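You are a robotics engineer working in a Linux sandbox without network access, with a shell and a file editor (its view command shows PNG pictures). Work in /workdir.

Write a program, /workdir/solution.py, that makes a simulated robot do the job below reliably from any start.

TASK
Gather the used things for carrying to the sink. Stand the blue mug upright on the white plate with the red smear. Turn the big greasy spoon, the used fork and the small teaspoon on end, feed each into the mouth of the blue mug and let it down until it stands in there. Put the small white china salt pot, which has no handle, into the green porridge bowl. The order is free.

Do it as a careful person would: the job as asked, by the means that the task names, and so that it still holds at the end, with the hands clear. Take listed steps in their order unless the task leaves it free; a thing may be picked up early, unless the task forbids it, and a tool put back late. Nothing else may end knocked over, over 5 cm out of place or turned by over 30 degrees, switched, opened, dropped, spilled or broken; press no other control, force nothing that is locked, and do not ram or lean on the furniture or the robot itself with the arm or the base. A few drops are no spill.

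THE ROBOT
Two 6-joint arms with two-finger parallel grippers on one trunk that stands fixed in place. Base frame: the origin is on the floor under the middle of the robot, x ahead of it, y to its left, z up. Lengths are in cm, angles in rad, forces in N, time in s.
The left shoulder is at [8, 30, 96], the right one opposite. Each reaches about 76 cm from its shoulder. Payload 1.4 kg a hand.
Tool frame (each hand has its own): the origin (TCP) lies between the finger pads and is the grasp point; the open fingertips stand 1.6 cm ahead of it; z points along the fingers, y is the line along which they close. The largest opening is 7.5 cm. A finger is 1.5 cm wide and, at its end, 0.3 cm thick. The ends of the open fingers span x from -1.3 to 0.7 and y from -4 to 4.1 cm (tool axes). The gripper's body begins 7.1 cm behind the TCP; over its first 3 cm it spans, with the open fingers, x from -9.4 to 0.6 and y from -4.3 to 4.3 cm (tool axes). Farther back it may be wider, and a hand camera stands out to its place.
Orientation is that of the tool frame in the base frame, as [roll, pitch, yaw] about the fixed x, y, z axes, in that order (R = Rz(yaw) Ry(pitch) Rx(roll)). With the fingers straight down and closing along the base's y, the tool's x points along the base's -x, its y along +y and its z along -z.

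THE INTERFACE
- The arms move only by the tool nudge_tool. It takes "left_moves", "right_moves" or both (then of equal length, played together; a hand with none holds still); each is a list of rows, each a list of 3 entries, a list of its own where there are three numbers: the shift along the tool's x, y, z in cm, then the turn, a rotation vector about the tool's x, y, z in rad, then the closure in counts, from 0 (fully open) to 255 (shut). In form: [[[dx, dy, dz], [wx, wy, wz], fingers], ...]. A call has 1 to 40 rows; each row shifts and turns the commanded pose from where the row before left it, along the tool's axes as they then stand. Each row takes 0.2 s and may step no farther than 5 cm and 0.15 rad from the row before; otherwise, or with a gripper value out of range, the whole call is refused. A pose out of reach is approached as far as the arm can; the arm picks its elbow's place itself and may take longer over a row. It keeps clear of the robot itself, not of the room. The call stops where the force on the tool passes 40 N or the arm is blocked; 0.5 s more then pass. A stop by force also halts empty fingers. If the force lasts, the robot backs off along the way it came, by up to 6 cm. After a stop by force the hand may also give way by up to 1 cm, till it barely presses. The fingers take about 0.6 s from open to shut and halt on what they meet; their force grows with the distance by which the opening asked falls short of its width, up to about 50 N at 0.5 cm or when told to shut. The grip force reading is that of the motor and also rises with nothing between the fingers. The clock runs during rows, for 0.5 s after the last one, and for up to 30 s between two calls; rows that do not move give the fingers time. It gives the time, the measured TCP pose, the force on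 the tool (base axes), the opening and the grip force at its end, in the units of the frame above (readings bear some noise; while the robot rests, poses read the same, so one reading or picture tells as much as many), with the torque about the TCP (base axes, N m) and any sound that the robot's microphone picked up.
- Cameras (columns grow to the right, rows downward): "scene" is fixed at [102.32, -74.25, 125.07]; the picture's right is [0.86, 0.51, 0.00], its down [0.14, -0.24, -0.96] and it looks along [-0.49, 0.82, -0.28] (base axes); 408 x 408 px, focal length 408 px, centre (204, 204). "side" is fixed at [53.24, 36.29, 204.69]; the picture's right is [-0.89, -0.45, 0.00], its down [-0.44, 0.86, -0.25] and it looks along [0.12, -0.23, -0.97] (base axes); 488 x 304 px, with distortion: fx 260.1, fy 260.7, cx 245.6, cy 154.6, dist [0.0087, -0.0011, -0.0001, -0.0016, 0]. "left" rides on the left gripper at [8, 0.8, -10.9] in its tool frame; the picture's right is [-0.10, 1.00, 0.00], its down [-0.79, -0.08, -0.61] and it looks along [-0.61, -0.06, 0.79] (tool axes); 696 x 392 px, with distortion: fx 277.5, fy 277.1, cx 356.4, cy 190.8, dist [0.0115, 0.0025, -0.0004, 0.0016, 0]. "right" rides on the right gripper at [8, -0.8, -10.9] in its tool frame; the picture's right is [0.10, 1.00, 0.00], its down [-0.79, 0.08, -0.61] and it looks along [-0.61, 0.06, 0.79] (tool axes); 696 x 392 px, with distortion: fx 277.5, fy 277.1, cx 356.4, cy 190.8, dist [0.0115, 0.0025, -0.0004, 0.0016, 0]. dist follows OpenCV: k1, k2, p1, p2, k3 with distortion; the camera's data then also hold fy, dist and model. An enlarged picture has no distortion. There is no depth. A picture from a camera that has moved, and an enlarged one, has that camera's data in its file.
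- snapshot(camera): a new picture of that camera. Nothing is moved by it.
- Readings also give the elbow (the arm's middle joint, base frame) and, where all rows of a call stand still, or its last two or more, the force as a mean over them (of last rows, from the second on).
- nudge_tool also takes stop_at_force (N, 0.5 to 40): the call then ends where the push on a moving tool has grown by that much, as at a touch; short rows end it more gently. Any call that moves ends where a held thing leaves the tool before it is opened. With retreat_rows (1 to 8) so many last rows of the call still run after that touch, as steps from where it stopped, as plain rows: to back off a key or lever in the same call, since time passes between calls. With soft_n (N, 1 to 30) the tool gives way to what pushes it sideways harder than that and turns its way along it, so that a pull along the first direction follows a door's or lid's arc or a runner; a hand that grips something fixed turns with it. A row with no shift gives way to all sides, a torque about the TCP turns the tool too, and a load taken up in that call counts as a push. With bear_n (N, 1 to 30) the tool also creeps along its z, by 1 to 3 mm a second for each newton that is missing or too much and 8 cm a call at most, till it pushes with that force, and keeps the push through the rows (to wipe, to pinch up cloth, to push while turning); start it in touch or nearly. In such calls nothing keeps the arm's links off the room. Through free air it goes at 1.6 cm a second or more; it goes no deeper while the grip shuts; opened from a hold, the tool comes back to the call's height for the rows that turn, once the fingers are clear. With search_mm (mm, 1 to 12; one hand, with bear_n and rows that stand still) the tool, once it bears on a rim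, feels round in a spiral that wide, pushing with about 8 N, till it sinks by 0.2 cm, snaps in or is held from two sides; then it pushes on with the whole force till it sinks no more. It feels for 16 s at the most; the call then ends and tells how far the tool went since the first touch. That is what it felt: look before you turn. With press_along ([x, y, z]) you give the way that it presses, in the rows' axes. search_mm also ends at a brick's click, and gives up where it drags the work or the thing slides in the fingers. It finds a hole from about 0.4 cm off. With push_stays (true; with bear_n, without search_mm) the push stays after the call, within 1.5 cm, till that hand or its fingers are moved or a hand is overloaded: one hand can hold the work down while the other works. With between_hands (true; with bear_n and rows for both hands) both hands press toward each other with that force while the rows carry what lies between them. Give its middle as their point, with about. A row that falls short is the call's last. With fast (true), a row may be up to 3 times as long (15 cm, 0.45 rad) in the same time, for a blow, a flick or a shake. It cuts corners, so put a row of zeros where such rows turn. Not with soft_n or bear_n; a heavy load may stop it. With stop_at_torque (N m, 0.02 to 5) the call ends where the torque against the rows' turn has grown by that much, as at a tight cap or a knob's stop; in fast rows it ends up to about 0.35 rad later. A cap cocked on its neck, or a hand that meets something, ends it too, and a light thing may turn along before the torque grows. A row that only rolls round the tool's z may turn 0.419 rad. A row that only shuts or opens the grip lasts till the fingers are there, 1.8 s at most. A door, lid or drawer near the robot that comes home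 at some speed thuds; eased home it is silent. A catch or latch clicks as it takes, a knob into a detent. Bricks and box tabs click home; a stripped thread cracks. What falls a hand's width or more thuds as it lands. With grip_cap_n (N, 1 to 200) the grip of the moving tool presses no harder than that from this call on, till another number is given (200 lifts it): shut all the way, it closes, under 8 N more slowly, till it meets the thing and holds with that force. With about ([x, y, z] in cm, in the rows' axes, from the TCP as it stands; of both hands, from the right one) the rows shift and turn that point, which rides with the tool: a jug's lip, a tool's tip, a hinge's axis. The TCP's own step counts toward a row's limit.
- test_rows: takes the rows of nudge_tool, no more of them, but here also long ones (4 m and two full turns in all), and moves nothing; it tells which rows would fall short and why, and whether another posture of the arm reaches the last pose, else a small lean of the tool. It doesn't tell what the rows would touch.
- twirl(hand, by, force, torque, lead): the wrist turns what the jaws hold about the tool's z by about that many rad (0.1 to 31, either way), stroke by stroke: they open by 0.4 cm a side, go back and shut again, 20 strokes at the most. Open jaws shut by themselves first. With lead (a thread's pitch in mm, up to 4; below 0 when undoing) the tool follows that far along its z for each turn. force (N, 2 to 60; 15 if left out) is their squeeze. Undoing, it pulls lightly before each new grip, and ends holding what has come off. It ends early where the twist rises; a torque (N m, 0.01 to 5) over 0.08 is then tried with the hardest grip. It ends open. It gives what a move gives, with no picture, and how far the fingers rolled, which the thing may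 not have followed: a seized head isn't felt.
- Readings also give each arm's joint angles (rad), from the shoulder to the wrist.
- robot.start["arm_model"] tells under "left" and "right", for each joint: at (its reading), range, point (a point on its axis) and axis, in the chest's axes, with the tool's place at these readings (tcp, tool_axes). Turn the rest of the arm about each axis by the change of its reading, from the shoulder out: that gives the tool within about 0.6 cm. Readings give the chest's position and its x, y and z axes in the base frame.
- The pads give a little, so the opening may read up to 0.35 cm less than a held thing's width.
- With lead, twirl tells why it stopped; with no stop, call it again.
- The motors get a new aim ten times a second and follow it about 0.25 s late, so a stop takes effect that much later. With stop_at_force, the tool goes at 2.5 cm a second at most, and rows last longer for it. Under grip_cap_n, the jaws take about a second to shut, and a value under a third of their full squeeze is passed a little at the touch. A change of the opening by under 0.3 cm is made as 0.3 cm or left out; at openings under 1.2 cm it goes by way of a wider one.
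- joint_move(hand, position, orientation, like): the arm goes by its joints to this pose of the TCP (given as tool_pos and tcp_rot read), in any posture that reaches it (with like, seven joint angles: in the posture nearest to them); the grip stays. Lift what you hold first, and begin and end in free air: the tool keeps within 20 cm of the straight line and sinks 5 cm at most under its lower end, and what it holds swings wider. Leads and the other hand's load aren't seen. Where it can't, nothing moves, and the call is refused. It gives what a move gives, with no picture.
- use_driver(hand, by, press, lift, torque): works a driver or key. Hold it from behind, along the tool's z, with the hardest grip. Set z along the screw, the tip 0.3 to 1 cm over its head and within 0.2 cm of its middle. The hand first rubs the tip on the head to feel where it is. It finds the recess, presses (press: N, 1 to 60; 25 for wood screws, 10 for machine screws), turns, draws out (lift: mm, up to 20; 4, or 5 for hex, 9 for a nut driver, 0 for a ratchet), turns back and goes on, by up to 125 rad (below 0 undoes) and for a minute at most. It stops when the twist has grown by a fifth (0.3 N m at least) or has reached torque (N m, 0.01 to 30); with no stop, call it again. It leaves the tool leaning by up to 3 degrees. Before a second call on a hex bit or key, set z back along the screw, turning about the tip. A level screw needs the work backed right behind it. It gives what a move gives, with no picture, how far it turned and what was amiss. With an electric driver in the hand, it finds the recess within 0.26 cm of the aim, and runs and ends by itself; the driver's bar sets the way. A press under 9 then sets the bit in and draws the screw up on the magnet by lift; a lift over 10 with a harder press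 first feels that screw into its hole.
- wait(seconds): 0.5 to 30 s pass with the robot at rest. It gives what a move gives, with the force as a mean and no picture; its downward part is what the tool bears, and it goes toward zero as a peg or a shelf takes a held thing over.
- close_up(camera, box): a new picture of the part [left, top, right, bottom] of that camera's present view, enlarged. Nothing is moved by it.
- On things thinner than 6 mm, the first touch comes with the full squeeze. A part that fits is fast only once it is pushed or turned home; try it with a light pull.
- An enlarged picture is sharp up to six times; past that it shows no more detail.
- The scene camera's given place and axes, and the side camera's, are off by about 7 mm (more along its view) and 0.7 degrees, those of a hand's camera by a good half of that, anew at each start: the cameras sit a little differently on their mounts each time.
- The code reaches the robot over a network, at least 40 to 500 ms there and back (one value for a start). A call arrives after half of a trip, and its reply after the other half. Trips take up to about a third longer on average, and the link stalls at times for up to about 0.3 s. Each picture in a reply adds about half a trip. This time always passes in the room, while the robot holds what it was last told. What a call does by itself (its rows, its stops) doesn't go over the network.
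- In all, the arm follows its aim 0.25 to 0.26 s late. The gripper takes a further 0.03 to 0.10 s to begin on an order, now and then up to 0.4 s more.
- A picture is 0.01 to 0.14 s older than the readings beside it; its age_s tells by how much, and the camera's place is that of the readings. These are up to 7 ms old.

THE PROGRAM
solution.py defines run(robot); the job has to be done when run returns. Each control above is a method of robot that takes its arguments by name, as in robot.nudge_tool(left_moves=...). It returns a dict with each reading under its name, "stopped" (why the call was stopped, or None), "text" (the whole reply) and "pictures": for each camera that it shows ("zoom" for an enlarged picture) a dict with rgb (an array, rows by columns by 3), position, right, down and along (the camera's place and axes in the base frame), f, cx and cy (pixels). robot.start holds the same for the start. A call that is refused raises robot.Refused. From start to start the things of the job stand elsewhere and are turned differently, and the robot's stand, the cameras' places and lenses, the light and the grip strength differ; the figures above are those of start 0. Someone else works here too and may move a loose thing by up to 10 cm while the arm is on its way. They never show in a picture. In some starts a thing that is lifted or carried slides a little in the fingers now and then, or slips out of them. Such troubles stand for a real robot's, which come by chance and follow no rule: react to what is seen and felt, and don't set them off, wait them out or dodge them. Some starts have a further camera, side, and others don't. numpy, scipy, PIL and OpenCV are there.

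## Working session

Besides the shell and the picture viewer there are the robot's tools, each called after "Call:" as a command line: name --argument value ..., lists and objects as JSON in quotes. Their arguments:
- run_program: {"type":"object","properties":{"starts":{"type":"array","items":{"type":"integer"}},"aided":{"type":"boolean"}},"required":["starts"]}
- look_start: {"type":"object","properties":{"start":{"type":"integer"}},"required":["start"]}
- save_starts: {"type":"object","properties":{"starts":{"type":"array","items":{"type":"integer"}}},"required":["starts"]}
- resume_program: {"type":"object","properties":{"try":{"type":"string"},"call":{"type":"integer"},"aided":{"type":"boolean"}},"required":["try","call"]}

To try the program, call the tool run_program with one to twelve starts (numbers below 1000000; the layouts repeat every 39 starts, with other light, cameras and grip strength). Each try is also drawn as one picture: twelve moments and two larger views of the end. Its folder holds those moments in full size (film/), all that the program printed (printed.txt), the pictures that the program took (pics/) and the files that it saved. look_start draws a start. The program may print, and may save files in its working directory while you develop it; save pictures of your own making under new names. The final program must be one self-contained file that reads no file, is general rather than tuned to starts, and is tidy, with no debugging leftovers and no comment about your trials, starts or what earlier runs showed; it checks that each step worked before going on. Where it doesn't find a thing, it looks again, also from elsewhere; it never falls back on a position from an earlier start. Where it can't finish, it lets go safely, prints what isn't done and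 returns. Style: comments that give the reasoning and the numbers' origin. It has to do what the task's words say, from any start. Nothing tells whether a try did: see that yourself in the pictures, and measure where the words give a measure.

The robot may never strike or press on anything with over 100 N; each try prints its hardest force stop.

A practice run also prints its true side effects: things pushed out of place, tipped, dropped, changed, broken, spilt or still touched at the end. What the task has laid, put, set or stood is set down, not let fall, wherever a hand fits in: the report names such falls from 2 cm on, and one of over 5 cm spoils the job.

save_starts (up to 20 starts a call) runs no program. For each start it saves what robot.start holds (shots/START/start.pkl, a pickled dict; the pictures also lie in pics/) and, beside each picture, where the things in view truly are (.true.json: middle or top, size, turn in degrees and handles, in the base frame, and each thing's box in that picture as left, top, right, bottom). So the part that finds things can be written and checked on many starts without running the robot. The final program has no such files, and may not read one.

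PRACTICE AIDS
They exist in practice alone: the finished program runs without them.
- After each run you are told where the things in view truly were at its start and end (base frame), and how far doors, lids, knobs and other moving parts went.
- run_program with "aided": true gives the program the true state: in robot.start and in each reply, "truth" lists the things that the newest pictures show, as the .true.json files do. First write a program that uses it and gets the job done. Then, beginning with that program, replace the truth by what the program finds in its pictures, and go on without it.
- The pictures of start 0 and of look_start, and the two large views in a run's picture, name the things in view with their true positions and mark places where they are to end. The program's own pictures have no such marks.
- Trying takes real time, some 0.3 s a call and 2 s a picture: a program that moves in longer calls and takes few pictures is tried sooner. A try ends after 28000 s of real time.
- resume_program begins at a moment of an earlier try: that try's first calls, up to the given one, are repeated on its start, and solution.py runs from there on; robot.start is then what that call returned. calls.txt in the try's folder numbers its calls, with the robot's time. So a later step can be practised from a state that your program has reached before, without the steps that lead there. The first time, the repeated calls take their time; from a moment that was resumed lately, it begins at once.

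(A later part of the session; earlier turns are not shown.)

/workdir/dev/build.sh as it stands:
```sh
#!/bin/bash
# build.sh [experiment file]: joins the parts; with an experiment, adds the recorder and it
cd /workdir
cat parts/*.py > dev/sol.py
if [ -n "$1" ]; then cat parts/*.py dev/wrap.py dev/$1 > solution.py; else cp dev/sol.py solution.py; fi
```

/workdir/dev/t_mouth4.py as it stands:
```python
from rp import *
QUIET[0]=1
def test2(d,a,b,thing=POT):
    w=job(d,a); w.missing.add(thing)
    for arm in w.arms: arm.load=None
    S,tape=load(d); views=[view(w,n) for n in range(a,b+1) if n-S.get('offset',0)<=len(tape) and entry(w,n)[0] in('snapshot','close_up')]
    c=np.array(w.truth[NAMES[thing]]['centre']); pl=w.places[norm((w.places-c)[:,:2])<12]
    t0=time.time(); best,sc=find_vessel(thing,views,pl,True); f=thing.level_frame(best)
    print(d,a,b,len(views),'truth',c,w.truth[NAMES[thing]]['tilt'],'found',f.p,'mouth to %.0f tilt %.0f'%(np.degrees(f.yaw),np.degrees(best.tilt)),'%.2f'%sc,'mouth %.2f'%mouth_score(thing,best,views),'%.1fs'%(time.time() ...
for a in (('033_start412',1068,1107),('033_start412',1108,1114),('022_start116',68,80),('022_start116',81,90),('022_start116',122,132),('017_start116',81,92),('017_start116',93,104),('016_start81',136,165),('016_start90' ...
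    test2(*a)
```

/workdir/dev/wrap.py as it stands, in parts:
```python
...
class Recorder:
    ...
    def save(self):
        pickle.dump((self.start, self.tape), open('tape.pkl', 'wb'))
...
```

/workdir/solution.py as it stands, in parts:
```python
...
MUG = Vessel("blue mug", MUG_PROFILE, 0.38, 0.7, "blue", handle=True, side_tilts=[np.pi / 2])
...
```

```bash
cd /workdir/dev; sed -e '/^for a in/,$d' t_mouth4.py > t_mouth5.py; cat >> t_mouth5.py <<'E'
for a in (('029_start81',140,153),('029_start81',154,178)): test2(*a,thing=MUG)
E
OMP_NUM_THREADS=1 python3 t_mouth5.py; ./build.sh; python3 unused.py | grep -v '^arg'; grep -n '.\{111,\}' ../parts/*.py; cd ..; diff bak/solution_031.py solution.py; cp -r parts bak/parts_k
```

```text
029_start81 140 153 5 truth [ 82.4 -17.   93.1] 89 found [ 81.16 -15.72  94.01] mouth to 25 tilt 88 0.45 mouth 0.00 6.7s
029_start81 154 178 12 truth [ 82.4 -17.   93.1] 89 found [ 81.06 -15.83  94.28] mouth to 24 tilt 90 0.43 mouth 0.00 12.9s
788c788
<     `side_tilt` is how far it leans when it lies on its side, given for those that are carried.
---
>     `side_tilts` say how far it may lean when it lies on its side, given for those that are carried.
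791c791
<     def __init__(self, name, profile, wall, floor, colour, handle=False, side_tilt=0.0):
---
>     def __init__(self, name, profile, wall, floor, colour, handle=False, side_tilts=()):
793c793
<         self.wall, self.floor, self.side_tilt = wall, floor, side_tilt
---
>         self.wall, self.floor, self.side_tilts = wall, floor, side_tilts
824a825,827
>     def lying(self, middles, yaw, tilt):
>         return placed(rot(2, yaw) @ rot(1, tilt), self.height / 2 * UP, middles)
> 
928c931
< MUG = Vessel("blue mug", MUG_PROFILE, 0.38, 0.7, "blue", handle=True, side_tilt=np.pi / 2)
---
> MUG = Vessel("blue mug", MUG_PROFILE, 0.38, 0.7, "blue", handle=True, side_tilts=[np.pi / 2])
931a935
> # A toppled pot rests on the cone below its belly or on the one above it.
933c937
<                           [2.65, 7.4]], 0.3, 0.5, "white", side_tilt=1.38)
---
>                           [2.65, 7.4]], 0.3, 0.5, "white", side_tilts=[1.38, 1.8])
981a986,1010
> def mouth_score(thing, pose, views):
>     """Above 0 if the views that would look into a lying vessel find it dark there, else below 0.
> 
>     The pot's mouth shows about half as bright as its shoulder, its foot nearly as bright.
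>     """
>     scores, weights = [], []
>     rings = pose(circle(thing.lip / 2, thing.height, 8)), pose(circle(thing.lip + 0.3, thing.height - 1, 16))
>     for view in views:
>         sight = view.pose.p - rings[0].mean(0)
>         if view.shows(thing, rings[0]).all():
>             inside, shoulder = (np.median(sample(view.rgb, view.project(ring)).mean(-1)) for ring in rings)
>             scores.append(0.7 - min(inside / max(shoulder, 1), 1))
>             weights.append(max(sight @ pose.R[:, 2] / norm(sight) - 0.4, 0))
>     return weighted(scores, weights)
> 
> 
> def fit_lying(thing, pose, views):
>     """Fits a vessel that lies about at a pose. If it is white outside too, its ends look much alike."""
>     frame, turns = thing.level_frame(pose), (0, np.pi) if thing.colour == "white" else (0,)
>     spread = [0.6, 0.6, 0.8, 0, 0.15, 0.15]  # It may lie on the plate's slope.
>     fits = [fit_outline(thing, thing.lying(frame.p, frame.yaw + turn, tilt), views, spread, frame)[0]
>             for turn in turns for tilt in thing.side_tilts]
>     return max(fits, key=lambda fit: presence(thing, fit, views) + 0.3 * mouth_score(thing, fit, views))
> 
> 
985,987c1014,1016
<     if fallen and thing.side_tilt:
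<         attitudes += [placed(rot(2, yaw) @ rot(1, thing.side_tilt), thing.height / 2 * UP,
<                              places + thing.radius * UP) for yaw in np.arange(8) * np.pi / 4]
---
>     if fallen and thing.side_tilts:
>         attitudes += [thing.lying(places + thing.radius * UP, yaw, thing.side_tilts[0])
>                       for yaw in np.arange(8) * np.pi / 4]
1001,1003c1030,1034
<     # A toppled thing may lie on the plate's slope.
<     spread = np.r_[0.6, 0.6, best.toppled * np.array([0.8, 0, 0.15, 0.15])]
<     best = turn_to_handle(thing, fit_outline(thing, best, views, spread, thing.level_frame(best))[0], views)
---
>     if best.toppled:
>         best = fit_lying(thing, best, views)
>     else:
>         best = fit_outline(thing, best, views, [0.6, 0.6, 0, 0, 0, 0])[0]
>     best = turn_to_handle(thing, best, views)
1239c1270
<         self.places = places[self.reach(places) < 82]
---
>         self.places = places[(self.reach(places) > 15) & (self.reach(places) < 82)]  # Nearer is the robot.
```

Call:
run_program --starts '[414,415,416,417,418,419,420,421,422,423,424,425]' --aided false

```text
start 414: the program ran to its end; ended at 416 s after 206 calls; force stops 0; side effects: mug dirty tipped; used mug was let fall 4 cm into its place; picture: runs/034_start414/film.png
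truly, at the start (base frame, cm): used mug middle [68.1, -19.1, 94.7], turned -1.0 degrees; used side plate middle [57.0, 0.0, 91.0], turned -90.0 degrees; greasy spoon middle [45.6, -26.1, 90.9], turned -106.0 degrees; mug dirty top [66.3, -19.1, 90.7], turned -1.0 degrees; teaspoon middle [57.0, -29.1, 90.7], turned -69.0 degrees; used fork middle [54.3, 19.5, 91.1], turned -90.0 degrees; china salt pot middle [42.7, 17.5, 93.7], turned -17.0 degrees; porridge bowl middle [66.8, 30.8, 93.4], turned 88.0 degrees; top drawer middle [62.5, -41.6, 77.4], slid to 0.0 (shut 0.0, open 42.0); second drawer middle [62.4, -41.6, 60.9], slid to 0.0 (shut 0.0, open 42.0)
truly, at the end (base frame, cm): used mug middle [73.1, -9.9, 93.1], turned 54.0 degrees; used side plate middle [56.8, -0.1, 91.0], turned -88.0 degrees; greasy spoon middle [45.6, -26.1, 90.9], turned -106.0 degrees; mug dirty top [68.9, -8.9, 93.8], turned 54.0 degrees; teaspoon middle [57.0, -29.1, 90.7], turned -69.0 degrees; used fork middle [54.3, 19.5, 91.1], turned -90.0 degrees; china salt pot middle [67.0, 31.1, 94.5], turned -15.0 degrees; porridge bowl middle [66.8, 30.8, 93.4], turned 88.0 degrees
truly, parts that move: top drawer slides from 0 (shut) to 420 (open) mm: 0 at the start, 0 to 0 on the way, 0 at the end; second drawer slides from 0 (shut) to 420 (open) mm: 0 at the start, 0 to 0 on the way, 0 at the end; kitchen scale tare button slides from 0 (shut) to 2 (open) mm: -0 at the start, -0 to -0 on the way, -0 at the end; blender speed dial turns from 0 (shut) to 120 (open) degrees: 0 at the start, 0 to 0 on the way, 0 at the end; kettle switch turns from 0 (shut) to 14 (open) degrees: 0 at the start, 0 to 0 on the way, 0 at the end; dial turns from 0 (shut) to 355 (open) degrees: 0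 at the start, 0 to 0 on the way, 0 at the end; kettle lid turns from 0 (shut) to 82 (open) degrees: -0 at the start, -0 to -0 on the way, -0 at the end
Setback: the right arm was stopped: stopped in row 8 (right hand): the held thing left the tool; the commanded pose is now the measured one.
Setback: no hand gets at the blue mug.
Setback: no hand gets at the blue mug.
Setback: no hand gets at the blue mug.
Not done: the blue mug has not been put onto the plate.
Not done: the fork has not been put into the blue mug.
Not done: the big spoon has not been put into the blue mug.
Not done: the teaspoon has not been put into the blue mug.

start 415: the program ran to its end; ended at 605 s after 345 calls; force stops 0; side effects: none; picture: runs/034_start415/film.png
truly, at the start (base frame, cm): used mug middle [66.8, -12.8, 94.7], turned -20.0 degrees; used side plate middle [52.0, 5.0, 91.0], turned -90.0 degrees; greasy spoon middle [49.9, -16.4, 90.9], turned -121.0 degrees; mug dirty top [65.1, -12.2, 90.7], turned -20.0 degrees; teaspoon middle [38.0, -17.5, 90.7], turned 109.0 degrees; used fork middle [41.7, 18.9, 91.1], turned 2.0 degrees; china salt pot middle [45.8, 36.5, 93.7], turned 58.0 degrees; porridge bowl middle [68.0, 39.8, 93.4], turned -28.0 degrees; top drawer middle [57.5, -36.6, 77.4], slid to 0.0 (shut 0.0, open 42.0); mug of coffee middle [69.0, 16.5, 94.7], turned -120.0 degrees; second drawer middle [57.4, -36.6, 60.9], slid to 0.0 (shut 0.0, open 42.0); right crockery cupboard door middle [37.7, 11.5, 49.0], turned to 0.0 degrees (shut 0.0, open 90.0); dish brush middle [62.2, -50.0, 92.0], turned -86.0 degrees
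truly, at the end (base frame, cm): used mug middle [54.2, 4.9, 95.4], turned -2.0 degrees; used side plate middle [52.0, 5.0, 91.0], turned -90.0 degrees; greasy spoon middle [55.4, 4.9, 99.2], turned 160.0 degrees; mug dirty top [52.4, 5.0, 91.3], turned -2.0 degrees; teaspoon middle [52.8, 3.2, 97.5], turned 169.0 degrees; used fork middle [54.6, 3.3, 99.5], turned 136.0 degrees; china salt pot middle [67.9, 39.7, 94.5], turned 97.0 degrees; porridge bowl middle [68.0, 39.8, 93.4], turned -28.0 degrees
truly, parts that move: top drawer slides from 0 (shut) to 420 (open) mm: 0 at the start, 0 to 0 on the way, 0 at the end; second drawer slides from 0 (shut) to 420 (open) mm: 0 at the start, 0 to 0 on the way, 0 at the end; right crockery cupboard door turns from 0 (shut) to 90 (open) degrees: 0 at the start, 0 to 0 on the way, 0 at the end; kitchen scale tare button slides from 0 (shut) to 2 (open) mm: -0 at the start, -0 to -0 on the way, -0 at the end; blender speed dial turns from 0 (shut) to 120 (open) degrees: 0 at the start, 0 to 0 on the way, 0 at the end; dial turns from 0 (shut) to 355 (open) degrees: 0 at the start, 0 to 0 on the way, 0 at the end; kettle switch turns from 0 (shut) to 14 (open) degrees: 0 at the start, 0 to 0 on the way, 0 at the end; kettle lid turns from 0 (shut) to 82 (open) degrees: -0 at the start, -0 to -0 on the way, -0 at the end
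Setback: the fork does not stay put in the hand.
Setback: the fork does not stay put in the hand.

start 416: the program ran to its end; ended at 504 s after 257 calls; force stops 0; side effects: none; picture: runs/034_start416/film.png
truly, at the start (base frame, cm): used mug middle [65.7, -16.5, 94.7], turned -30.0 degrees; used side plate middle [48.2, 4.0, 91.0], turned -4.0 degrees; greasy spoon middle [49.2, -20.0, 90.9], turned -120.0 degrees; mug dirty top [64.1, -15.6, 90.7], turned -30.0 degrees; teaspoon middle [37.1, -26.4, 90.7], turned -66.0 degrees; used fork middle [50.1, 18.7, 91.1], turned -178.0 degrees; china salt pot middle [41.0, 29.5, 93.7], turned -103.0 degrees; porridge bowl middle [62.9, 36.9, 93.4], turned -16.0 degrees; top drawer middle [57.5, -36.6, 77.4], slid to 0.0 (shut 0.0, open 42.0); dish brush middle [62.2, -50.0, 92.0], turned -86.0 degrees; second drawer middle [57.4, -36.6, 60.9], slid to 0.0 (shut 0.0, open 42.0)
truly, at the end (base frame, cm): used mug middle [50.7, 4.5, 95.4], turned 2.0 degrees; used side plate middle [48.2, 4.0, 91.0], turned -4.0 degrees; greasy spoon middle [51.6, 5.1, 99.2], turned -175.0 degrees; mug dirty top [48.9, 4.4, 91.3], turned 2.0 degrees; teaspoon middle [49.8, 5.6, 97.6], turned -171.0 degrees; used fork middle [51.6, 4.2, 99.4], turned 174.0 degrees; china salt pot middle [63.3, 36.5, 94.5], turned -56.0 degrees; porridge bowl middle [62.9, 36.9, 93.4], turned -16.0 degrees
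truly, parts that move: top drawer slides from 0 (shut) to 420 (open) mm: 0 at the start, 0 to 0 on the way, 0 at the end; second drawer slides from 0 (shut) to 420 (open) mm: 0 at the start, 0 to 0 on the way, 0 at the end; blender speed dial turns from 0 (shut) to 120 (open) degrees: 0 at the start, 0 to 0 on the way, 0 at the end; kitchen scale tare button slides from 0 (shut) to 2 (open) mm: -0 at the start, -0 to -0 on the way, -0 at the end; dial turns from 0 (shut) to 355 (open) degrees: 0 at the start, 0 to 0 on the way, 0 at the end; kettle switch turns from 0 (shut) to 14 (open) degrees: 0 at the start, 0 to 0 on the way, 0 at the end; kettle lid turns from 0 (shut) to 82 (open) degrees: -0 at the start, -0 to -0 on the way, -0 at the end

start 417: the program ran to its end; ended at 456 s after 264 calls; force stops 0; side effects: none; picture: runs/034_start417/film.png
truly, at the start (base frame, cm): used mug middle [65.1, -58.5, 94.7], turned -63.0 degrees; used side plate middle [47.0, -35.0, 91.0], turned -90.0 degrees; greasy spoon middle [33.6, -56.3, 90.9], turned -82.0 degrees; mug dirty top [64.3, -56.9, 90.7], turned -63.0 degrees; teaspoon middle [47.4, -59.9, 90.7], turned -95.0 degrees; used fork middle [37.0, -16.8, 91.1], turned -158.0 degrees; china salt pot middle [40.3, -1.8, 93.7], turned 89.0 degrees; porridge bowl middle [67.5, -3.6, 93.4], turned -20.0 degrees; kitchen scale tare button middle [59.7, 17.1, 91.9], slid to -0.0 (shut 0.0, open 0.2); kitchen scale middle [68.0, 23.0, 90.9], turned -87.0 degrees
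truly, at the end (base frame, cm): used mug middle [48.3, -36.2, 95.4], turned -53.0 degrees; used side plate middle [47.0, -35.0, 91.0], turned -90.0 degrees; greasy spoon middle [49.7, -36.3, 99.1], turned 158.0 degrees; mug dirty top [47.2, -34.8, 91.3], turned -53.0 degrees; teaspoon middle [47.7, -35.9, 97.6], turned 146.0 degrees; used fork middle [49.9, -34.6, 99.4], turned -175.0 degrees; china salt pot middle [67.2, -3.9, 94.5], turned 43.0 degrees; porridge bowl middle [67.5, -3.6, 93.4], turned -20.0 degrees
truly, parts that move: kitchen scale tare button slides from 0 (shut) to 2 (open) mm: -0 at the start, -0 to -0 on the way, -0 at the end; blender speed dial turns from 0 (shut) to 120 (open) degrees: 0 at the start, 0 to 0 on the way, 0 at the end; dial turns from 0 (shut) to 355 (open) degrees: 0 at the start, 0 to 0 on the way, 0 at the end; kettle switch turns from 0 (shut) to 14 (open) degrees: 0 at the start, 0 to 0 on the way, 0 at the end; kettle lid turns from 0 (shut) to 82 (open) degrees: -0 at the start, -0 to -0 on the way, -0 at the end; top drawer slides from 0 (shut) to 420 (open) mm: 0 at the start, 0 to 0 on the way, 0 at the end

start 418: the program ran to its end; ended at 827 s after 380 calls; force stops 0; side effects: none; picture: runs/034_start418/film.png
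truly, at the start (base frame, cm): used mug middle [62.7, -21.4, 94.7], turned 146.0 degrees; used side plate middle [52.0, 0.0, 91.0], turned -90.0 degrees; greasy spoon middle [37.4, -15.3, 90.9], turned -89.0 degrees; mug dirty top [64.2, -22.4, 90.7], turned 146.0 degrees; teaspoon middle [47.7, -34.9, 90.7], turned 86.0 degrees; used fork middle [49.3, 19.5, 91.1], turned -90.0 degrees; china salt pot middle [45.6, 36.2, 93.7], turned -43.0 degrees; porridge bowl middle [68.3, 32.5, 93.4], turned -144.0 degrees; top drawer middle [57.5, -41.6, 77.4], slid to 0.0 (shut 0.0, open 42.0); mug of coffee middle [69.0, 11.5, 94.7], turned -120.0 degrees; second drawer middle [57.4, -41.6, 60.9], slid to 0.0 (shut 0.0, open 42.0); right crockery cupboard door middle [37.7, 6.5, 49.0], turned to 0.0 degrees (shut 0.0, open 90.0); side plate middle [55.0, 28.0, 51.8], turned -101.0 degrees
truly, at the end (base frame, cm): used mug middle [50.5, 0.6, 95.4], turned 165.0 degrees; used side plate middle [52.0, 0.0, 91.0], turned -90.0 degrees; greasy spoon middle [55.0, -0.4, 99.1], turned 168.0 degrees; mug dirty top [52.2, 0.1, 91.3], turned 165.0 degrees; teaspoon middle [53.3, 0.5, 97.6], turned -180.0 degrees; used fork middle [54.5, -1.2, 99.4], turned 155.0 degrees; china salt pot middle [69.3, 32.5, 94.5], turned -16.0 degrees; porridge bowl middle [68.3, 32.5, 93.4], turned -144.0 degrees
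truly, parts that move: top drawer slides from 0 (shut) to 420 (open) mm: 0 at the start, 0 to 0 on the way, 0 at the end; second drawer slides from 0 (shut) to 420 (open) mm: 0 at the start, 0 to 0 on the way, 0 at the end; right crockery cupboard door turns from 0 (shut) to 90 (open) degrees: 0 at the start, 0 to 0 on the way, 0 at the end; dial turns from 0 (shut) to 355 (open) degrees: 0 at the start, 0 to 0 on the way, 0 at the end; blender speed dial turns from 0 (shut) to 120 (open) degrees: 0 at the start, 0 to 0 on the way, 0 at the end; kettle switch turns from 0 (shut) to 14 (open) degrees: 0 at the start, 0 to 0 on the way, 0 at the end; kettle lid turns from 0 (shut) to 82 (open) degrees: -0 at the start, -0 to -0 on the way, -0 at the end; kitchen scale tare button slides from 0 (shut) to 2 (open) mm: -0 at the start, -0 to -0 on the way, -0 at the end
Setback: the left arm was stopped: stopped in row 7 (left hand): the held thing left the tool; the commanded pose is now the measured one.
Setback: the left arm was stopped: stopped in row 7 (left hand): the held thing left the tool; the commanded pose is now the measured one.

start 419: the program ran to its end; ended at 715 s after 361 calls; force stops 0; side effects: none; picture: runs/034_start419/film.png
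truly, at the start (base frame, cm): used mug middle [65.3, -31.2, 94.7], turned 127.0 degrees; used side plate middle [52.0, 0.0, 91.0], turned -90.0 degrees; greasy spoon middle [36.2, -14.3, 90.9], turned 99.0 degrees; teaspoon middle [44.1, -32.1, 90.7], turned 13.0 degrees; used fork middle [50.7, 13.2, 91.1], turned 2.0 degrees; china salt pot middle [41.0, 21.9, 93.7], turned 142.0 degrees; porridge bowl middle [67.9, 33.3, 93.4], turned 47.0 degrees; top drawer middle [57.5, -41.6, 77.4], slid to 0.0 (shut 0.0, open 42.0); kitchen scale tare button middle [64.7, 52.1, 91.9], slid to -0.0 (shut 0.0, open 0.2); second drawer middle [57.4, -41.6, 60.9], slid to 0.0 (shut 0.0, open 42.0); left crockery cupboard door middle [37.7, 51.2, 49.0], turned to 0.0 degrees (shut 0.0, open 100.0)
truly, at the end (base frame, cm): used mug middle [50.9, 1.3, 95.4], turned 150.0 degrees; used side plate middle [52.0, 0.0, 91.0], turned -90.0 degrees; greasy spoon middle [55.4, 1.3, 99.3], turned 179.0 degrees; mug dirty top [52.5, 0.4, 91.3], turned 150.0 degrees; teaspoon middle [53.4, 0.9, 97.8], turned 175.0 degrees; used fork middle [54.7, -1.1, 99.4], turned 140.0 degrees; china salt pot middle [68.5, 33.3, 94.5], turned 91.0 degrees; porridge bowl middle [67.9, 33.3, 93.4], turned 47.0 degrees
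truly, parts that move: top drawer slides from 0 (shut) to 420 (open) mm: 0 at the start, 0 to 0 on the way, 0 at the end; kitchen scale tare button slides from 0 (shut) to 2 (open) mm: -0 at the start, -0 to -0 on the way, -0 at the end; second drawer slides from 0 (shut) to 420 (open) mm: 0 at the start, 0 to 0 on the way, 0 at the end; left crockery cupboard door turns from 0 (shut) to 100 (open) degrees: 0 at the start, 0 to 0 on the way, 0 at the end; dial turns from 0 (shut) to 355 (open) degrees: 0 at the start, 0 to 0 on the way, 0 at the end; blender speed dial turns from 0 (shut) to 120 (open) degrees: 0 at the start, 0 to 0 on the way, 0 at the end; kettle switch turns from 0 (shut) to 14 (open) degrees: 0 at the start, 0 to 0 on the way, 0 at the end; kettle lid turns from 0 (shut) to 82 (open) degrees: -0 at the start, -0 to -0 on the way, -0 at the end
Setback: the fork is not where it was.

start 420: the program ran to its end; ended at 607 s after 338 calls; force stops 0; side effects: none; picture: runs/034_start420/film.png
truly, at the start (base frame, cm): used mug middle [75.9, -25.7, 94.7], turned -164.0 degrees; used side plate middle [57.0, -5.0, 91.0], turned -90.0 degrees; greasy spoon middle [42.4, -18.0, 90.9], turned 82.0 degrees; mug dirty top [77.6, -25.2, 90.7], turned -164.0 degrees; teaspoon middle [48.3, -40.8, 90.7], turned 38.0 degrees; used fork middle [56.3, 17.0, 91.1], turned -87.0 degrees; china salt pot middle [46.0, 19.7, 93.7], turned 48.0 degrees; porridge bowl middle [71.8, 29.5, 93.4], turned 16.0 degrees; top drawer middle [62.5, -46.6, 77.4], slid to 0.0 (shut 0.0, open 42.0); left crockery cupboard door middle [42.7, 46.2, 49.0], turned to 0.0 degrees (shut 0.0, open 100.0)
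truly, at the end (base frame, cm): used mug middle [56.6, -6.2, 95.4], turned -126.0 degrees; used side plate middle [57.0, -5.0, 91.0], turned -90.0 degrees; greasy spoon middle [59.8, -3.2, 98.9], turned -152.0 degrees; mug dirty top [57.7, -4.7, 91.3], turned -126.0 degrees; teaspoon middle [58.4, -5.2, 97.5], turned -177.0 degrees; used fork middle [60.4, -5.1, 99.6], turned 160.0 degrees; china salt pot middle [72.7, 29.5, 94.5], turned 107.0 degrees; porridge bowl middle [71.8, 29.5, 93.4], turned 16.0 degrees
truly, parts that move: top drawer slides from 0 (shut) to 420 (open) mm: 0 at the start, 0 to 0 on the way, 0 at the end; left crockery cupboard door turns from 0 (shut) to 100 (open) degrees: 0 at the start, 0 to 0 on the way, 0 at the end; kitchen scale tare button slides from 0 (shut) to 2 (open) mm: -0 at the start, -0 to -0 on the way, -0 at the end; blender speed dial turns from 0 (shut) to 120 (open) degrees: 0 at the start, 0 to 0 on the way, 0 at the end; kettle switch turns from 0 (shut) to 14 (open) degrees: 0 at the start, 0 to 0 on the way, 0 at the end; dial turns from 0 (shut) to 355 (open) degrees: 0 at the start, 0 to 0 on the way, 0 at the end; kettle lid turns from 0 (shut) to 82 (open) degrees: -0 at the start, -0 to -0 on the way, -0 at the end; second drawer slides from 0 (shut) to 420 (open) mm: 0 at the start, 0 to 0 on the way, 0 at the end
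Setback: the fork is not where it was.

start 421: the program ran to its end; ended at 435 s after 281 calls; force stops 0; side effects: none; picture: runs/034_start421/film.png
truly, at the start (base frame, cm): used mug middle [65.2, -12.4, 94.7], turned -159.0 degrees; used side plate middle [47.0, 15.0, 91.0], turned -90.0 degrees; greasy spoon middle [38.4, -8.7, 90.9], turned -175.0 degrees; mug dirty top [66.9, -11.8, 90.7], turned -159.0 degrees; teaspoon middle [39.9, -17.4, 90.7], turned 178.0 degrees; used fork middle [39.0, 34.4, 91.1], turned -37.0 degrees; china salt pot middle [32.5, 50.5, 93.7], turned -4.0 degrees; porridge bowl middle [60.9, 49.0, 93.4], turned 64.0 degrees; mug of coffee middle [64.0, 26.5, 94.7], turned -120.0 degrees; dish brush middle [57.2, -40.0, 92.0], turned -86.0 degrees; top drawer middle [52.5, -26.6, 77.4], slid to 0.0 (shut 0.0, open 42.0)
truly, at the end (base frame, cm): used mug middle [46.3, 13.7, 95.4], turned -122.0 degrees; used side plate middle [47.0, 15.0, 91.0], turned -90.0 degrees; greasy spoon middle [50.1, 15.8, 99.2], turned -175.0 degrees; mug dirty top [47.2, 15.2, 91.3], turned -122.0 degrees; teaspoon middle [48.1, 16.0, 97.6], turned -164.0 degrees; used fork middle [49.8, 14.5, 99.4], turned 165.0 degrees; china salt pot middle [60.6, 48.9, 94.5], turned -39.0 degrees; porridge bowl middle [60.9, 49.0, 93.4], turned 64.0 degrees; dish brush middle [57.2, -40.0, 92.0], turned -86.0 degrees
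truly, parts that move: top drawer slides from 0 (shut) to 420 (open) mm: 0 at the start, 0 to 0 on the way, 0 at the end; dial turns from 0 (shut) to 355 (open) degrees: 0 at the start, 0 to 0 on the way, 0 at the end; kettle switch turns from 0 (shut) to 14 (open) degrees: 0 at the start, 0 to 0 on the way, 0 at the end; kettle lid turns from 0 (shut) to 82 (open) degrees: -0 at the start, -0 to -0 on the way, -0 at the end; blender speed dial turns from 0 (shut) to 120 (open) degrees: 0 at the start, 0 to 0 on the way, 0 at the end; kitchen scale tare button slides from 0 (shut) to 2 (open) mm: -0 at the start, -0 to -0 on the way, -0 at the end; second drawer slides from 0 (shut) to 420 (open) mm: 0 at the start, 0 to 0 on the way, 0 at the end

start 422: the program ran to its end; ended at 514 s after 270 calls; force stops 0; side effects: none; picture: runs/034_start422/film.png
truly, at the start (base frame, cm): used mug middle [66.8, -37.1, 94.7], turned 97.0 degrees; used side plate middle [57.0, -5.0, 91.0], turned -90.0 degrees; greasy spoon middle [52.0, -22.0, 90.9], turned -90.0 degrees; mug dirty top [67.0, -38.9, 90.7], turned 97.0 degrees; teaspoon middle [43.9, -39.7, 90.7], turned -135.0 degrees; used fork middle [52.6, 12.6, 91.1], turned -179.0 degrees; china salt pot middle [42.2, 25.3, 93.7], turned -162.0 degrees; porridge bowl middle [78.4, 24.0, 93.4], turned 94.0 degrees; top drawer middle [62.5, -46.6, 77.4], slid to 0.0 (shut 0.0, open 42.0); left crockery cupboard door middle [42.7, 46.2, 49.0], turned to 0.0 degrees (shut 0.0, open 100.0)
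truly, at the end (base frame, cm): used mug middle [56.5, -3.3, 95.4], turned 116.0 degrees; used side plate middle [57.0, -5.0, 91.0], turned -90.0 degrees; greasy spoon middle [60.2, -5.3, 99.1], turned 168.0 degrees; mug dirty top [57.3, -5.0, 91.3], turned 116.0 degrees; teaspoon middle [58.2, -5.0, 97.7], turned 169.0 degrees; used fork middle [59.8, -5.9, 99.4], turned 158.0 degrees; china salt pot middle [78.0, 23.9, 94.5], turned 160.0 degrees; porridge bowl middle [78.4, 24.0, 93.4], turned 94.0 degrees
truly, parts that move: top drawer slides from 0 (shut) to 420 (open) mm: 0 at the start, 0 to 0 on the way, 0 at the end; left crockery cupboard door turns from 0 (shut) to 100 (open) degrees: 0 at the start, 0 to 0 on the way, 0 at the end; kitchen scale tare button slides from 0 (shut) to 2 (open) mm: -0 at the start, -0 to -0 on the way, -0 at the end; dial turns from 0 (shut) to 355 (open) degrees: 0 at the start, 0 to 0 on the way, 0 at the end; blender speed dial turns from 0 (shut) to 120 (open) degrees: 0 at the start, 0 to 0 on the way, 0 at the end; kettle switch turns from 0 (shut) to 14 (open) degrees: 0 at the start, 0 to 0 on the way, 0 at the end; spray bottle trigger turns from 0 (shut) to 20 (open) degrees: -0 at the start, -0 to -0 on the way, -0 at the end; kettle lid turns from 0 (shut) to 82 (open) degrees: -0 at the start, -0 to -0 on the way, -0 at the end

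start 423: the program ran to its end; ended at 480 s after 294 calls; force stops 0; side effects: none; picture: runs/034_start423/film.png
truly, at the start (base frame, cm): used mug middle [68.2, -17.9, 94.7], turned 147.0 degrees; used side plate middle [57.0, 5.0, 91.0], turned -90.0 degrees; greasy spoon middle [41.1, -12.0, 90.9], turned 85.0 degrees; mug dirty top [69.7, -18.9, 90.7], turned 147.0 degrees; teaspoon middle [45.5, -33.3, 90.7], turned 66.0 degrees; used fork middle [59.9, 30.1, 91.1], turned 104.0 degrees; china salt pot middle [45.8, 34.0, 93.7], turned 171.0 degrees; porridge bowl middle [76.3, 36.8, 93.4], turned 125.0 degrees; top drawer middle [62.5, -36.6, 77.4], slid to 0.0 (shut 0.0, open 42.0); second drawer middle [62.4, -36.6, 60.9], slid to 0.0 (shut 0.0, open 42.0); dish brush middle [67.2, -50.0, 92.0], turned -86.0 degrees
truly, at the end (base frame, cm): used mug middle [55.6, 6.0, 95.4], turned 167.0 degrees; used side plate middle [57.0, 5.0, 91.0], turned -90.0 degrees; greasy spoon middle [60.0, 5.5, 99.2], turned -173.0 degrees; mug dirty top [57.4, 5.5, 91.3], turned 167.0 degrees; teaspoon middle [58.4, 7.1, 97.9], turned 167.0 degrees; used fork middle [60.9, 6.6, 101.0], turned -164.0 degrees; china salt pot middle [75.4, 37.3, 94.5], turned -159.0 degrees; porridge bowl middle [76.3, 36.8, 93.4], turned 125.0 degrees
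truly, parts that move: top drawer slides from 0 (shut) to 420 (open) mm: 0 at the start, 0 to 0 on the way, 0 at the end; second drawer slides from 0 (shut) to 420 (open) mm: 0 at the start, 0 to 0 on the way, 0 at the end; kitchen scale tare button slides from 0 (shut) to 2 (open) mm: -0 at the start, -0 to -0 on the way, -0 at the end; blender speed dial turns from 0 (shut) to 120 (open) degrees: 0 at the start, 0 to 0 on the way, 0 at the end; kettle switch turns from 0 (shut) to 14 (open) degrees: 0 at the start, 0 to 0 on the way, 0 at the end; dial turns from 0 (shut) to 355 (open) degrees: 0 at the start, 0 to 0 on the way, 0 at the end; kettle lid turns from 0 (shut) to 82 (open) degrees: -0 at the start, -0 to -0 on the way, -0 at the end
Setback: the teaspoon does not go down far enough.

start 424: the program ran to its end; ended at 656 s after 343 calls; force stops 0; side effects: none; picture: runs/034_start424/film.png
truly, at the start (base frame, cm): used mug middle [65.1, -39.2, 94.7], turned 61.0 degrees; used side plate middle [47.0, -15.0, 91.0], turned -90.0 degrees; greasy spoon middle [31.9, -24.5, 90.9], turned 86.0 degrees; mug dirty top [64.2, -40.8, 90.7], turned 61.0 degrees; teaspoon middle [34.9, -46.3, 90.7], turned 10.0 degrees; used fork middle [44.3, 4.5, 91.1], turned -90.0 degrees; china salt pot middle [37.2, 24.0, 93.7], turned 11.0 degrees; porridge bowl middle [61.0, 15.2, 93.4], turned 159.0 degrees; top drawer middle [52.5, -56.6, 77.4], slid to 0.0 (shut 0.0, open 42.0); kitchen scale middle [68.0, 43.0, 90.9], turned -87.0 degrees; dish brush middle [57.2, -70.0, 92.0], turned -86.0 degrees
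truly, at the end (base frame, cm): used mug middle [48.1, -13.1, 95.4], turned 79.0 degrees; used side plate middle [47.0, -15.0, 91.0], turned -90.0 degrees; greasy spoon middle [50.2, -16.1, 99.2], turned 139.0 degrees; mug dirty top [47.8, -14.8, 91.3], turned 79.0 degrees; teaspoon middle [49.0, -14.7, 97.8], turned 134.0 degrees; used fork middle [48.7, -17.3, 99.4], turned 112.0 degrees; china salt pot middle [62.0, 15.0, 94.5], turned -3.0 degrees; porridge bowl middle [61.0, 15.2, 93.4], turned 159.0 degrees
truly, parts that move: top drawer slides from 0 (shut) to 420 (open) mm: 0 at the start, 0 to 0 on the way, 0 at the end; kitchen scale tare button slides from 0 (shut) to 2 (open) mm: -0 at the start, -0 to -0 on the way, -0 at the end; blender speed dial turns from 0 (shut) to 120 (open) degrees: 0 at the start, 0 to 0 on the way, 0 at the end; dial turns from 0 (shut) to 355 (open) degrees: 0 at the start, 0 to 0 on the way, 0 at the end; kettle switch turns from 0 (shut) to 14 (open) degrees: 0 at the start, 0 to 0 on the way, 0 at the end; kettle lid turns from 0 (shut) to 82 (open) degrees: -0 at the start, -0 to -0 on the way, -0 at the end; second drawer slides from 0 (shut) to 420 (open) mm: 0 at the start, 0 to 0 on the way, 0 at the end
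Setback: the left arm was stopped: stopped in row 7 (left hand): the held thing left the tool; the commanded pose is now the measured one.
Setback: the right arm was stopped: stopped in row 3 (right hand): the held thing left the tool; the commanded pose is now the measured one.

start 425: the program ran to its end; ended at 599 s after 288 calls; force stops 0; side effects: none; picture: runs/034_start425/film.png
truly, at the start (base frame, cm): used mug middle [71.3, -21.6, 94.7], turned 47.0 degrees; used side plate middle [50.4, -1.7, 91.0], turned -179.0 degrees; greasy spoon middle [37.5, -25.3, 90.9], turned 105.0 degrees; mug dirty top [70.1, -22.9, 90.7], turned 47.0 degrees; teaspoon middle [52.0, -34.3, 90.7], turned -55.0 degrees; used fork middle [46.1, 27.4, 91.1], turned 35.0 degrees; china salt pot middle [43.3, 40.2, 93.7], turned 19.0 degrees; porridge bowl middle [72.2, 28.4, 93.4], turned 5.0 degrees; top drawer middle [57.5, -41.6, 77.4], slid to 0.0 (shut 0.0, open 42.0); dish brush middle [62.2, -55.0, 92.0], turned -86.0 degrees; second drawer middle [57.4, -41.6, 60.9], slid to 0.0 (shut 0.0, open 42.0); mug of coffee middle [69.0, 11.5, 94.7], turned -120.0 degrees; right crockery cupboard door middle [37.7, 6.5, 49.0], turned to 0.0 degrees (shut 0.0, open 90.0)
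truly, at the end (base frame, cm): used mug middle [51.7, 0.2, 95.4], turned 66.0 degrees; used side plate middle [50.4, -1.7, 91.0], turned -179.0 degrees; greasy spoon middle [53.8, -0.7, 99.1], turned -163.0 degrees; mug dirty top [51.0, -1.4, 91.3], turned 66.0 degrees; teaspoon middle [52.1, -1.8, 97.6], turned -176.0 degrees; used fork middle [53.1, 0.2, 99.4], turned -144.0 degrees; china salt pot middle [72.6, 28.3, 94.5], turned -51.0 degrees; porridge bowl middle [72.2, 28.4, 93.4], turned 5.0 degrees
truly, parts that move: top drawer slides from 0 (shut) to 420 (open) mm: 0 at the start, 0 to 0 on the way, 0 at the end; second drawer slides from 0 (shut) to 420 (open) mm: 0 at the start, 0 to 0 on the way, 0 at the end; right crockery cupboard door turns from 0 (shut) to 90 (open) degrees: 0 at the start, 0 to 0 on the way, 0 at the end; kitchen scale tare button slides from 0 (shut) to 2 (open) mm: -0 at the start, -0 to -0 on the way, -0 at the end; blender speed dial turns from 0 (shut) to 120 (open) degrees: 0 at the start, 0 to 0 on the way, 0 at the end; dial turns from 0 (shut) to 355 (open) degrees: 0 at the start, 0 to 0 on the way, 0 at the end; kettle switch turns from 0 (shut) to 14 (open) degrees: 0 at the start, 0 to 0 on the way, 0 at the end; kettle lid turns from 0 (shut) to 82 (open) degrees: -0 at the start, -0 to -0 on the way, -0 at the end
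Setback: the fork is not where it was.
```

View /workdir/runs/034_start414/film.png

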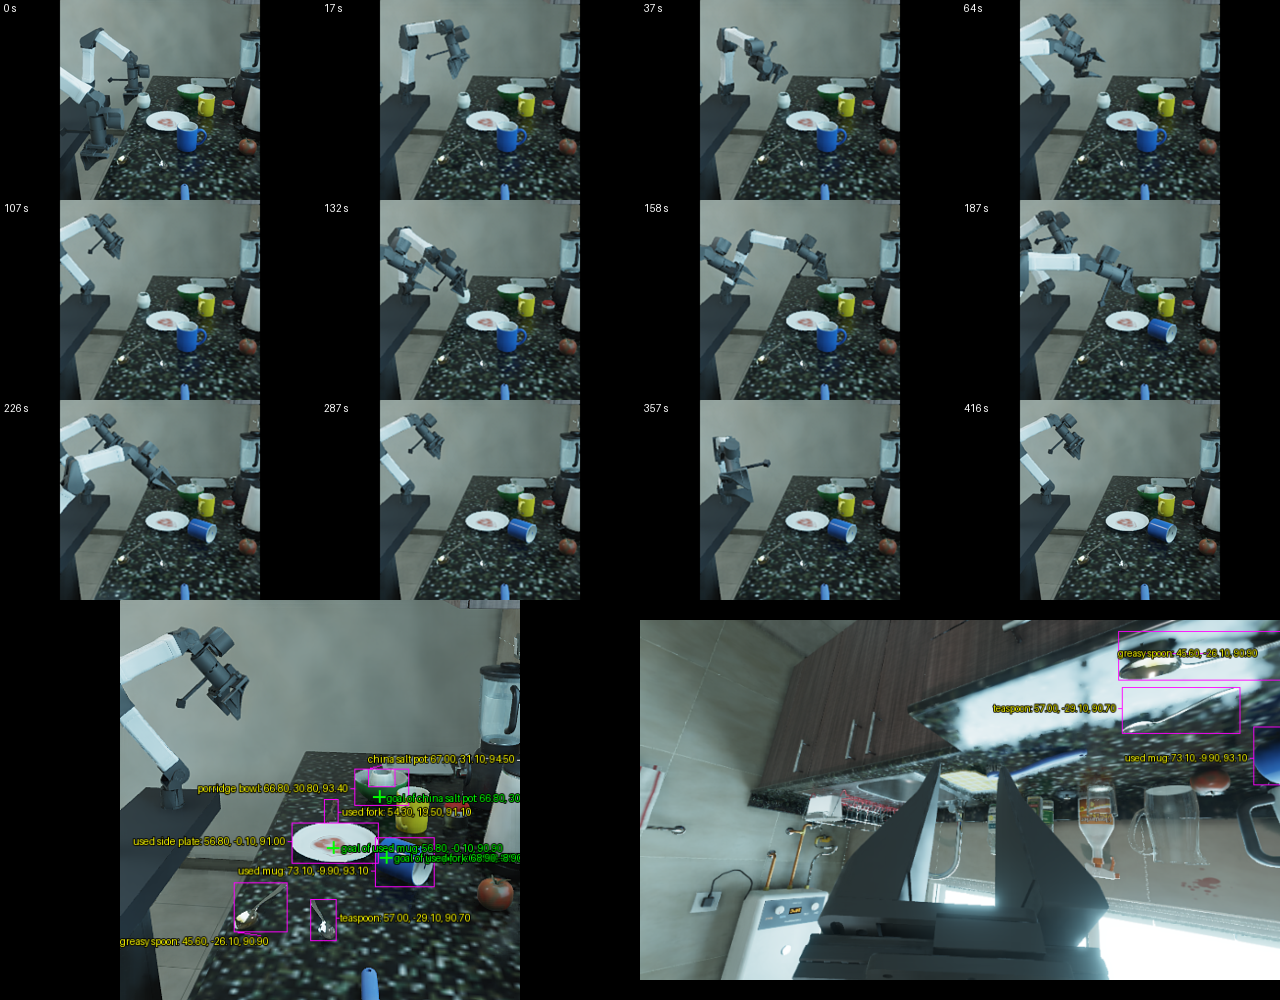

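```bash
cd /workdir/runs/034_start423; cp ../../solution.py ../../bak/solution_034.py; ls pics | grep -v json | tail -32 | tr '\n' ' '; python3 - <<'E'
from PIL import Image, ImageDraw
import glob,os
names=sorted(os.path.basename(f)[:-4] for f in glob.glob('pics/*.png'))[-10:]
W,H=380,300
im=Image.new('RGB',(W*4,H*3))
for k,n in enumerate(names):
    p=Image.open(f'pics/{n}.png').convert('RGB'); p.thumbnail((W,H))
    ImageDraw.Draw(p).text((2,2),n,fill=(255,0,0))
    im.paste(p,((k%4)*W,(k//4)*H))
im.save('/workdir/dev/m412.png')
E
```

```text
260_zoom.png 261_zoom.png 262_zoom.png 263_zoom.png 265_zoom.png 266_zoom.png 267_zoom.png 268_right.png 275_zoom.png 276_zoom.png 277_zoom.png 278_right.png 283_zoom.png 284_zoom.png 285_zoom.png 286_right.png 294_zoom.png 295_zoom.png 296_zoom.png 297_right.png 303_zoom.png 304_zoom.png 305_zoom.png 306_right.png 319_zoom.png 320_zoom.png 321_zoom.png 326_zoom.png 327_zoom.png 328_zoom.png 329_zoom.png 330_zoom.png 
```

View /workdir/dev/m412.png

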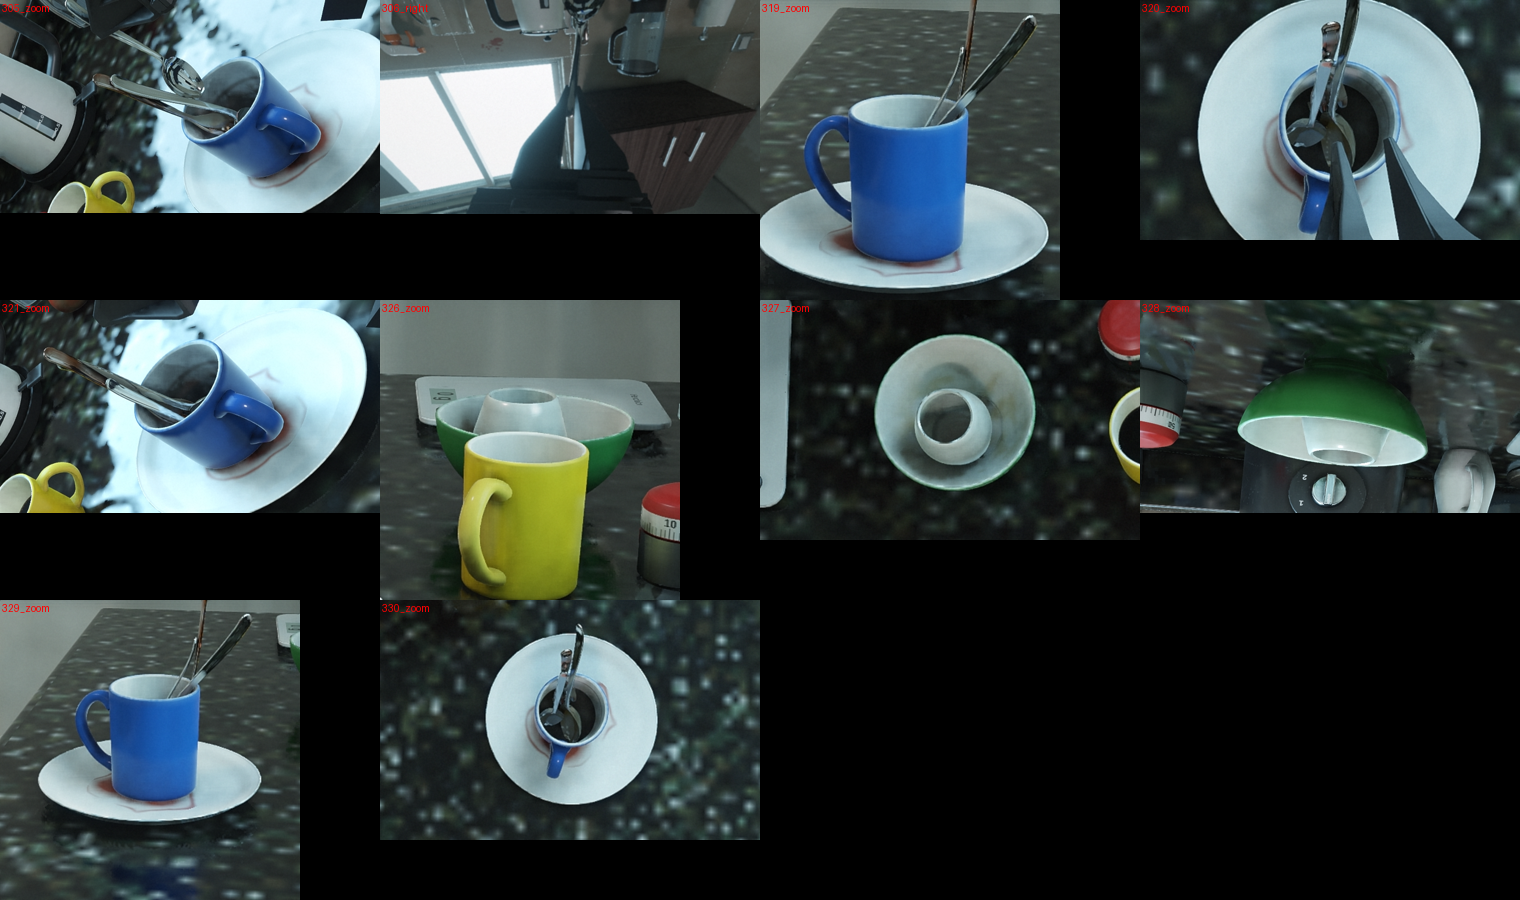

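```bash
cd /workdir/dev; cat t_slips.py | head -30; cd ../runs; ls -d 01[2-9]* 02* 030* | wc -l; grep -H -E 'put_in\(.*SETBACK.*left the tool|pick_up\(.*SETBACK.*left the tool|lay_aside.*SETBACK.*left the tool' 01[2-9]*/log.txt 02*/log.txt 030*/log.txt | wc -l; for f in 01[2-9]*/log.txt 02*/log.txt 030*/log.txt; do awk -v f=$f '/CHECKPOINT/{t=$3" "$4} /PRINT.*left the tool/{print t}' $f; done | sort | uniq -c; cd 034_start414; awk '$2>158 && $2<200' calls.txt | tr '\n' ';'; ls pics | grep -v json | sed -n '44,70p' | tr '\n' ' '
```

```text
from rp import *
import rp,re
for d in sorted(x[:-9] for x in glob.glob('/workdir/runs/0[12][0-9]_*/tape.pkl')):
    L=open(d+'/log.txt').read()
    if 'held thing left' not in L: continue
    try: S,tape=load(d)
    except Exception as e: continue
    off=S.get('offset',0)
    for i,(nm,k,r) in enumerate(tape):
        if 'held thing left' in str(r.get('stopped')):
            an='left' if 'left_moves' in k else 'right'
            tp=np.array(r[an+'_tool_pos']); before=None
            T={}
            for _,_,q in tape[:i]:
                for t in q.get('truth') or []: T[t['name']]=t
                if 't' in q: last=q
            lp=np.array(last[an+'_tool_pos'])
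            cand=[n for n in NAMES.values() if n in T and n not in('used side plate','porridge bowl','mug of coffee')]
            if not cand: continue
            name=min(cand,key=lambda n: norm(np.array(T[n]['centre'])-lp))
            A=None
            for _,_,q in tape[i:i+12]:
                for t in q.get('truth') or []:
                    if t['name']==name: A=t
            row=int(re.search(r'row (\d+)',r['stopped']).group(1))
            print(d[-12:].replace('start',''),i+1+off,name[-9:],'row %d/%d'%(row,len(k[an+'_moves'])),'z0 %.1f z %.1f gone %.1f'%(lp[2],tp[2],norm((tp-lp)[:2])), 'held at',T[name]['centre'][2],'->',A and 'z %.1f tilt %s away %.1f'%(A['centre'][2],A['tilt'],norm((np.array(A['centre'])-tp)[:2])))
    rp._T.clear()
96
43
     10 big spoon
      5 blue mug
      8 fork 
      7 salt pot
     11 teaspoon 
88 161.3 s nudge_tool;89 165.1 s nudge_tool;90 165.1 s close_up;91 165.2 s close_up;92 165.3 s close_up;93 165.3 s snapshot;94 166.8 s nudge_tool;95 167.9 s nudge_tool;96 168.9 s nudge_tool;97 170.0 s nudge_tool;98 171.1 s nudge_tool;99 172.3 s nudge_tool;100 173.5 s nudge_tool;101 175.4 s nudge_tool;102 177.2 s nudge_tool;103 178.1 s nudge_tool;104 179.1 s nudge_tool;105 179.2 s close_up;106 179.2 s close_up;107 179.3 s close_up;108 179.4 s snapshot;109 184.1 s nudge_tool;110 186.7 s nudge_tool;111 187.6 s nudge_tool;112 188.8 s nudge_tool;113 190.9 s nudge_tool;114 193.5 s nudge_tool;115 198.1 s nudge_tool;116 198.1 s close_up;117 198.2 s close_up;118 198.3 s close_up;101_zoom.png 102_zoom.png 103_zoom.png 108_zoom.png 109_zoom.png 110_zoom.png 111_right.png 125_zoom.png 126_zoom.png 127_zoom.png 128_right.png 138_zoom.png 139_zoom.png 140_zoom.png 142_left.png 145_left.png 148_right.png 151_right.png 153_zoom.png 155_zoom.png 156_zoom.png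 157_zoom.png 158_zoom.png 159_zoom.png 160_zoom.png 161_zoom.png 163_left.png 
```

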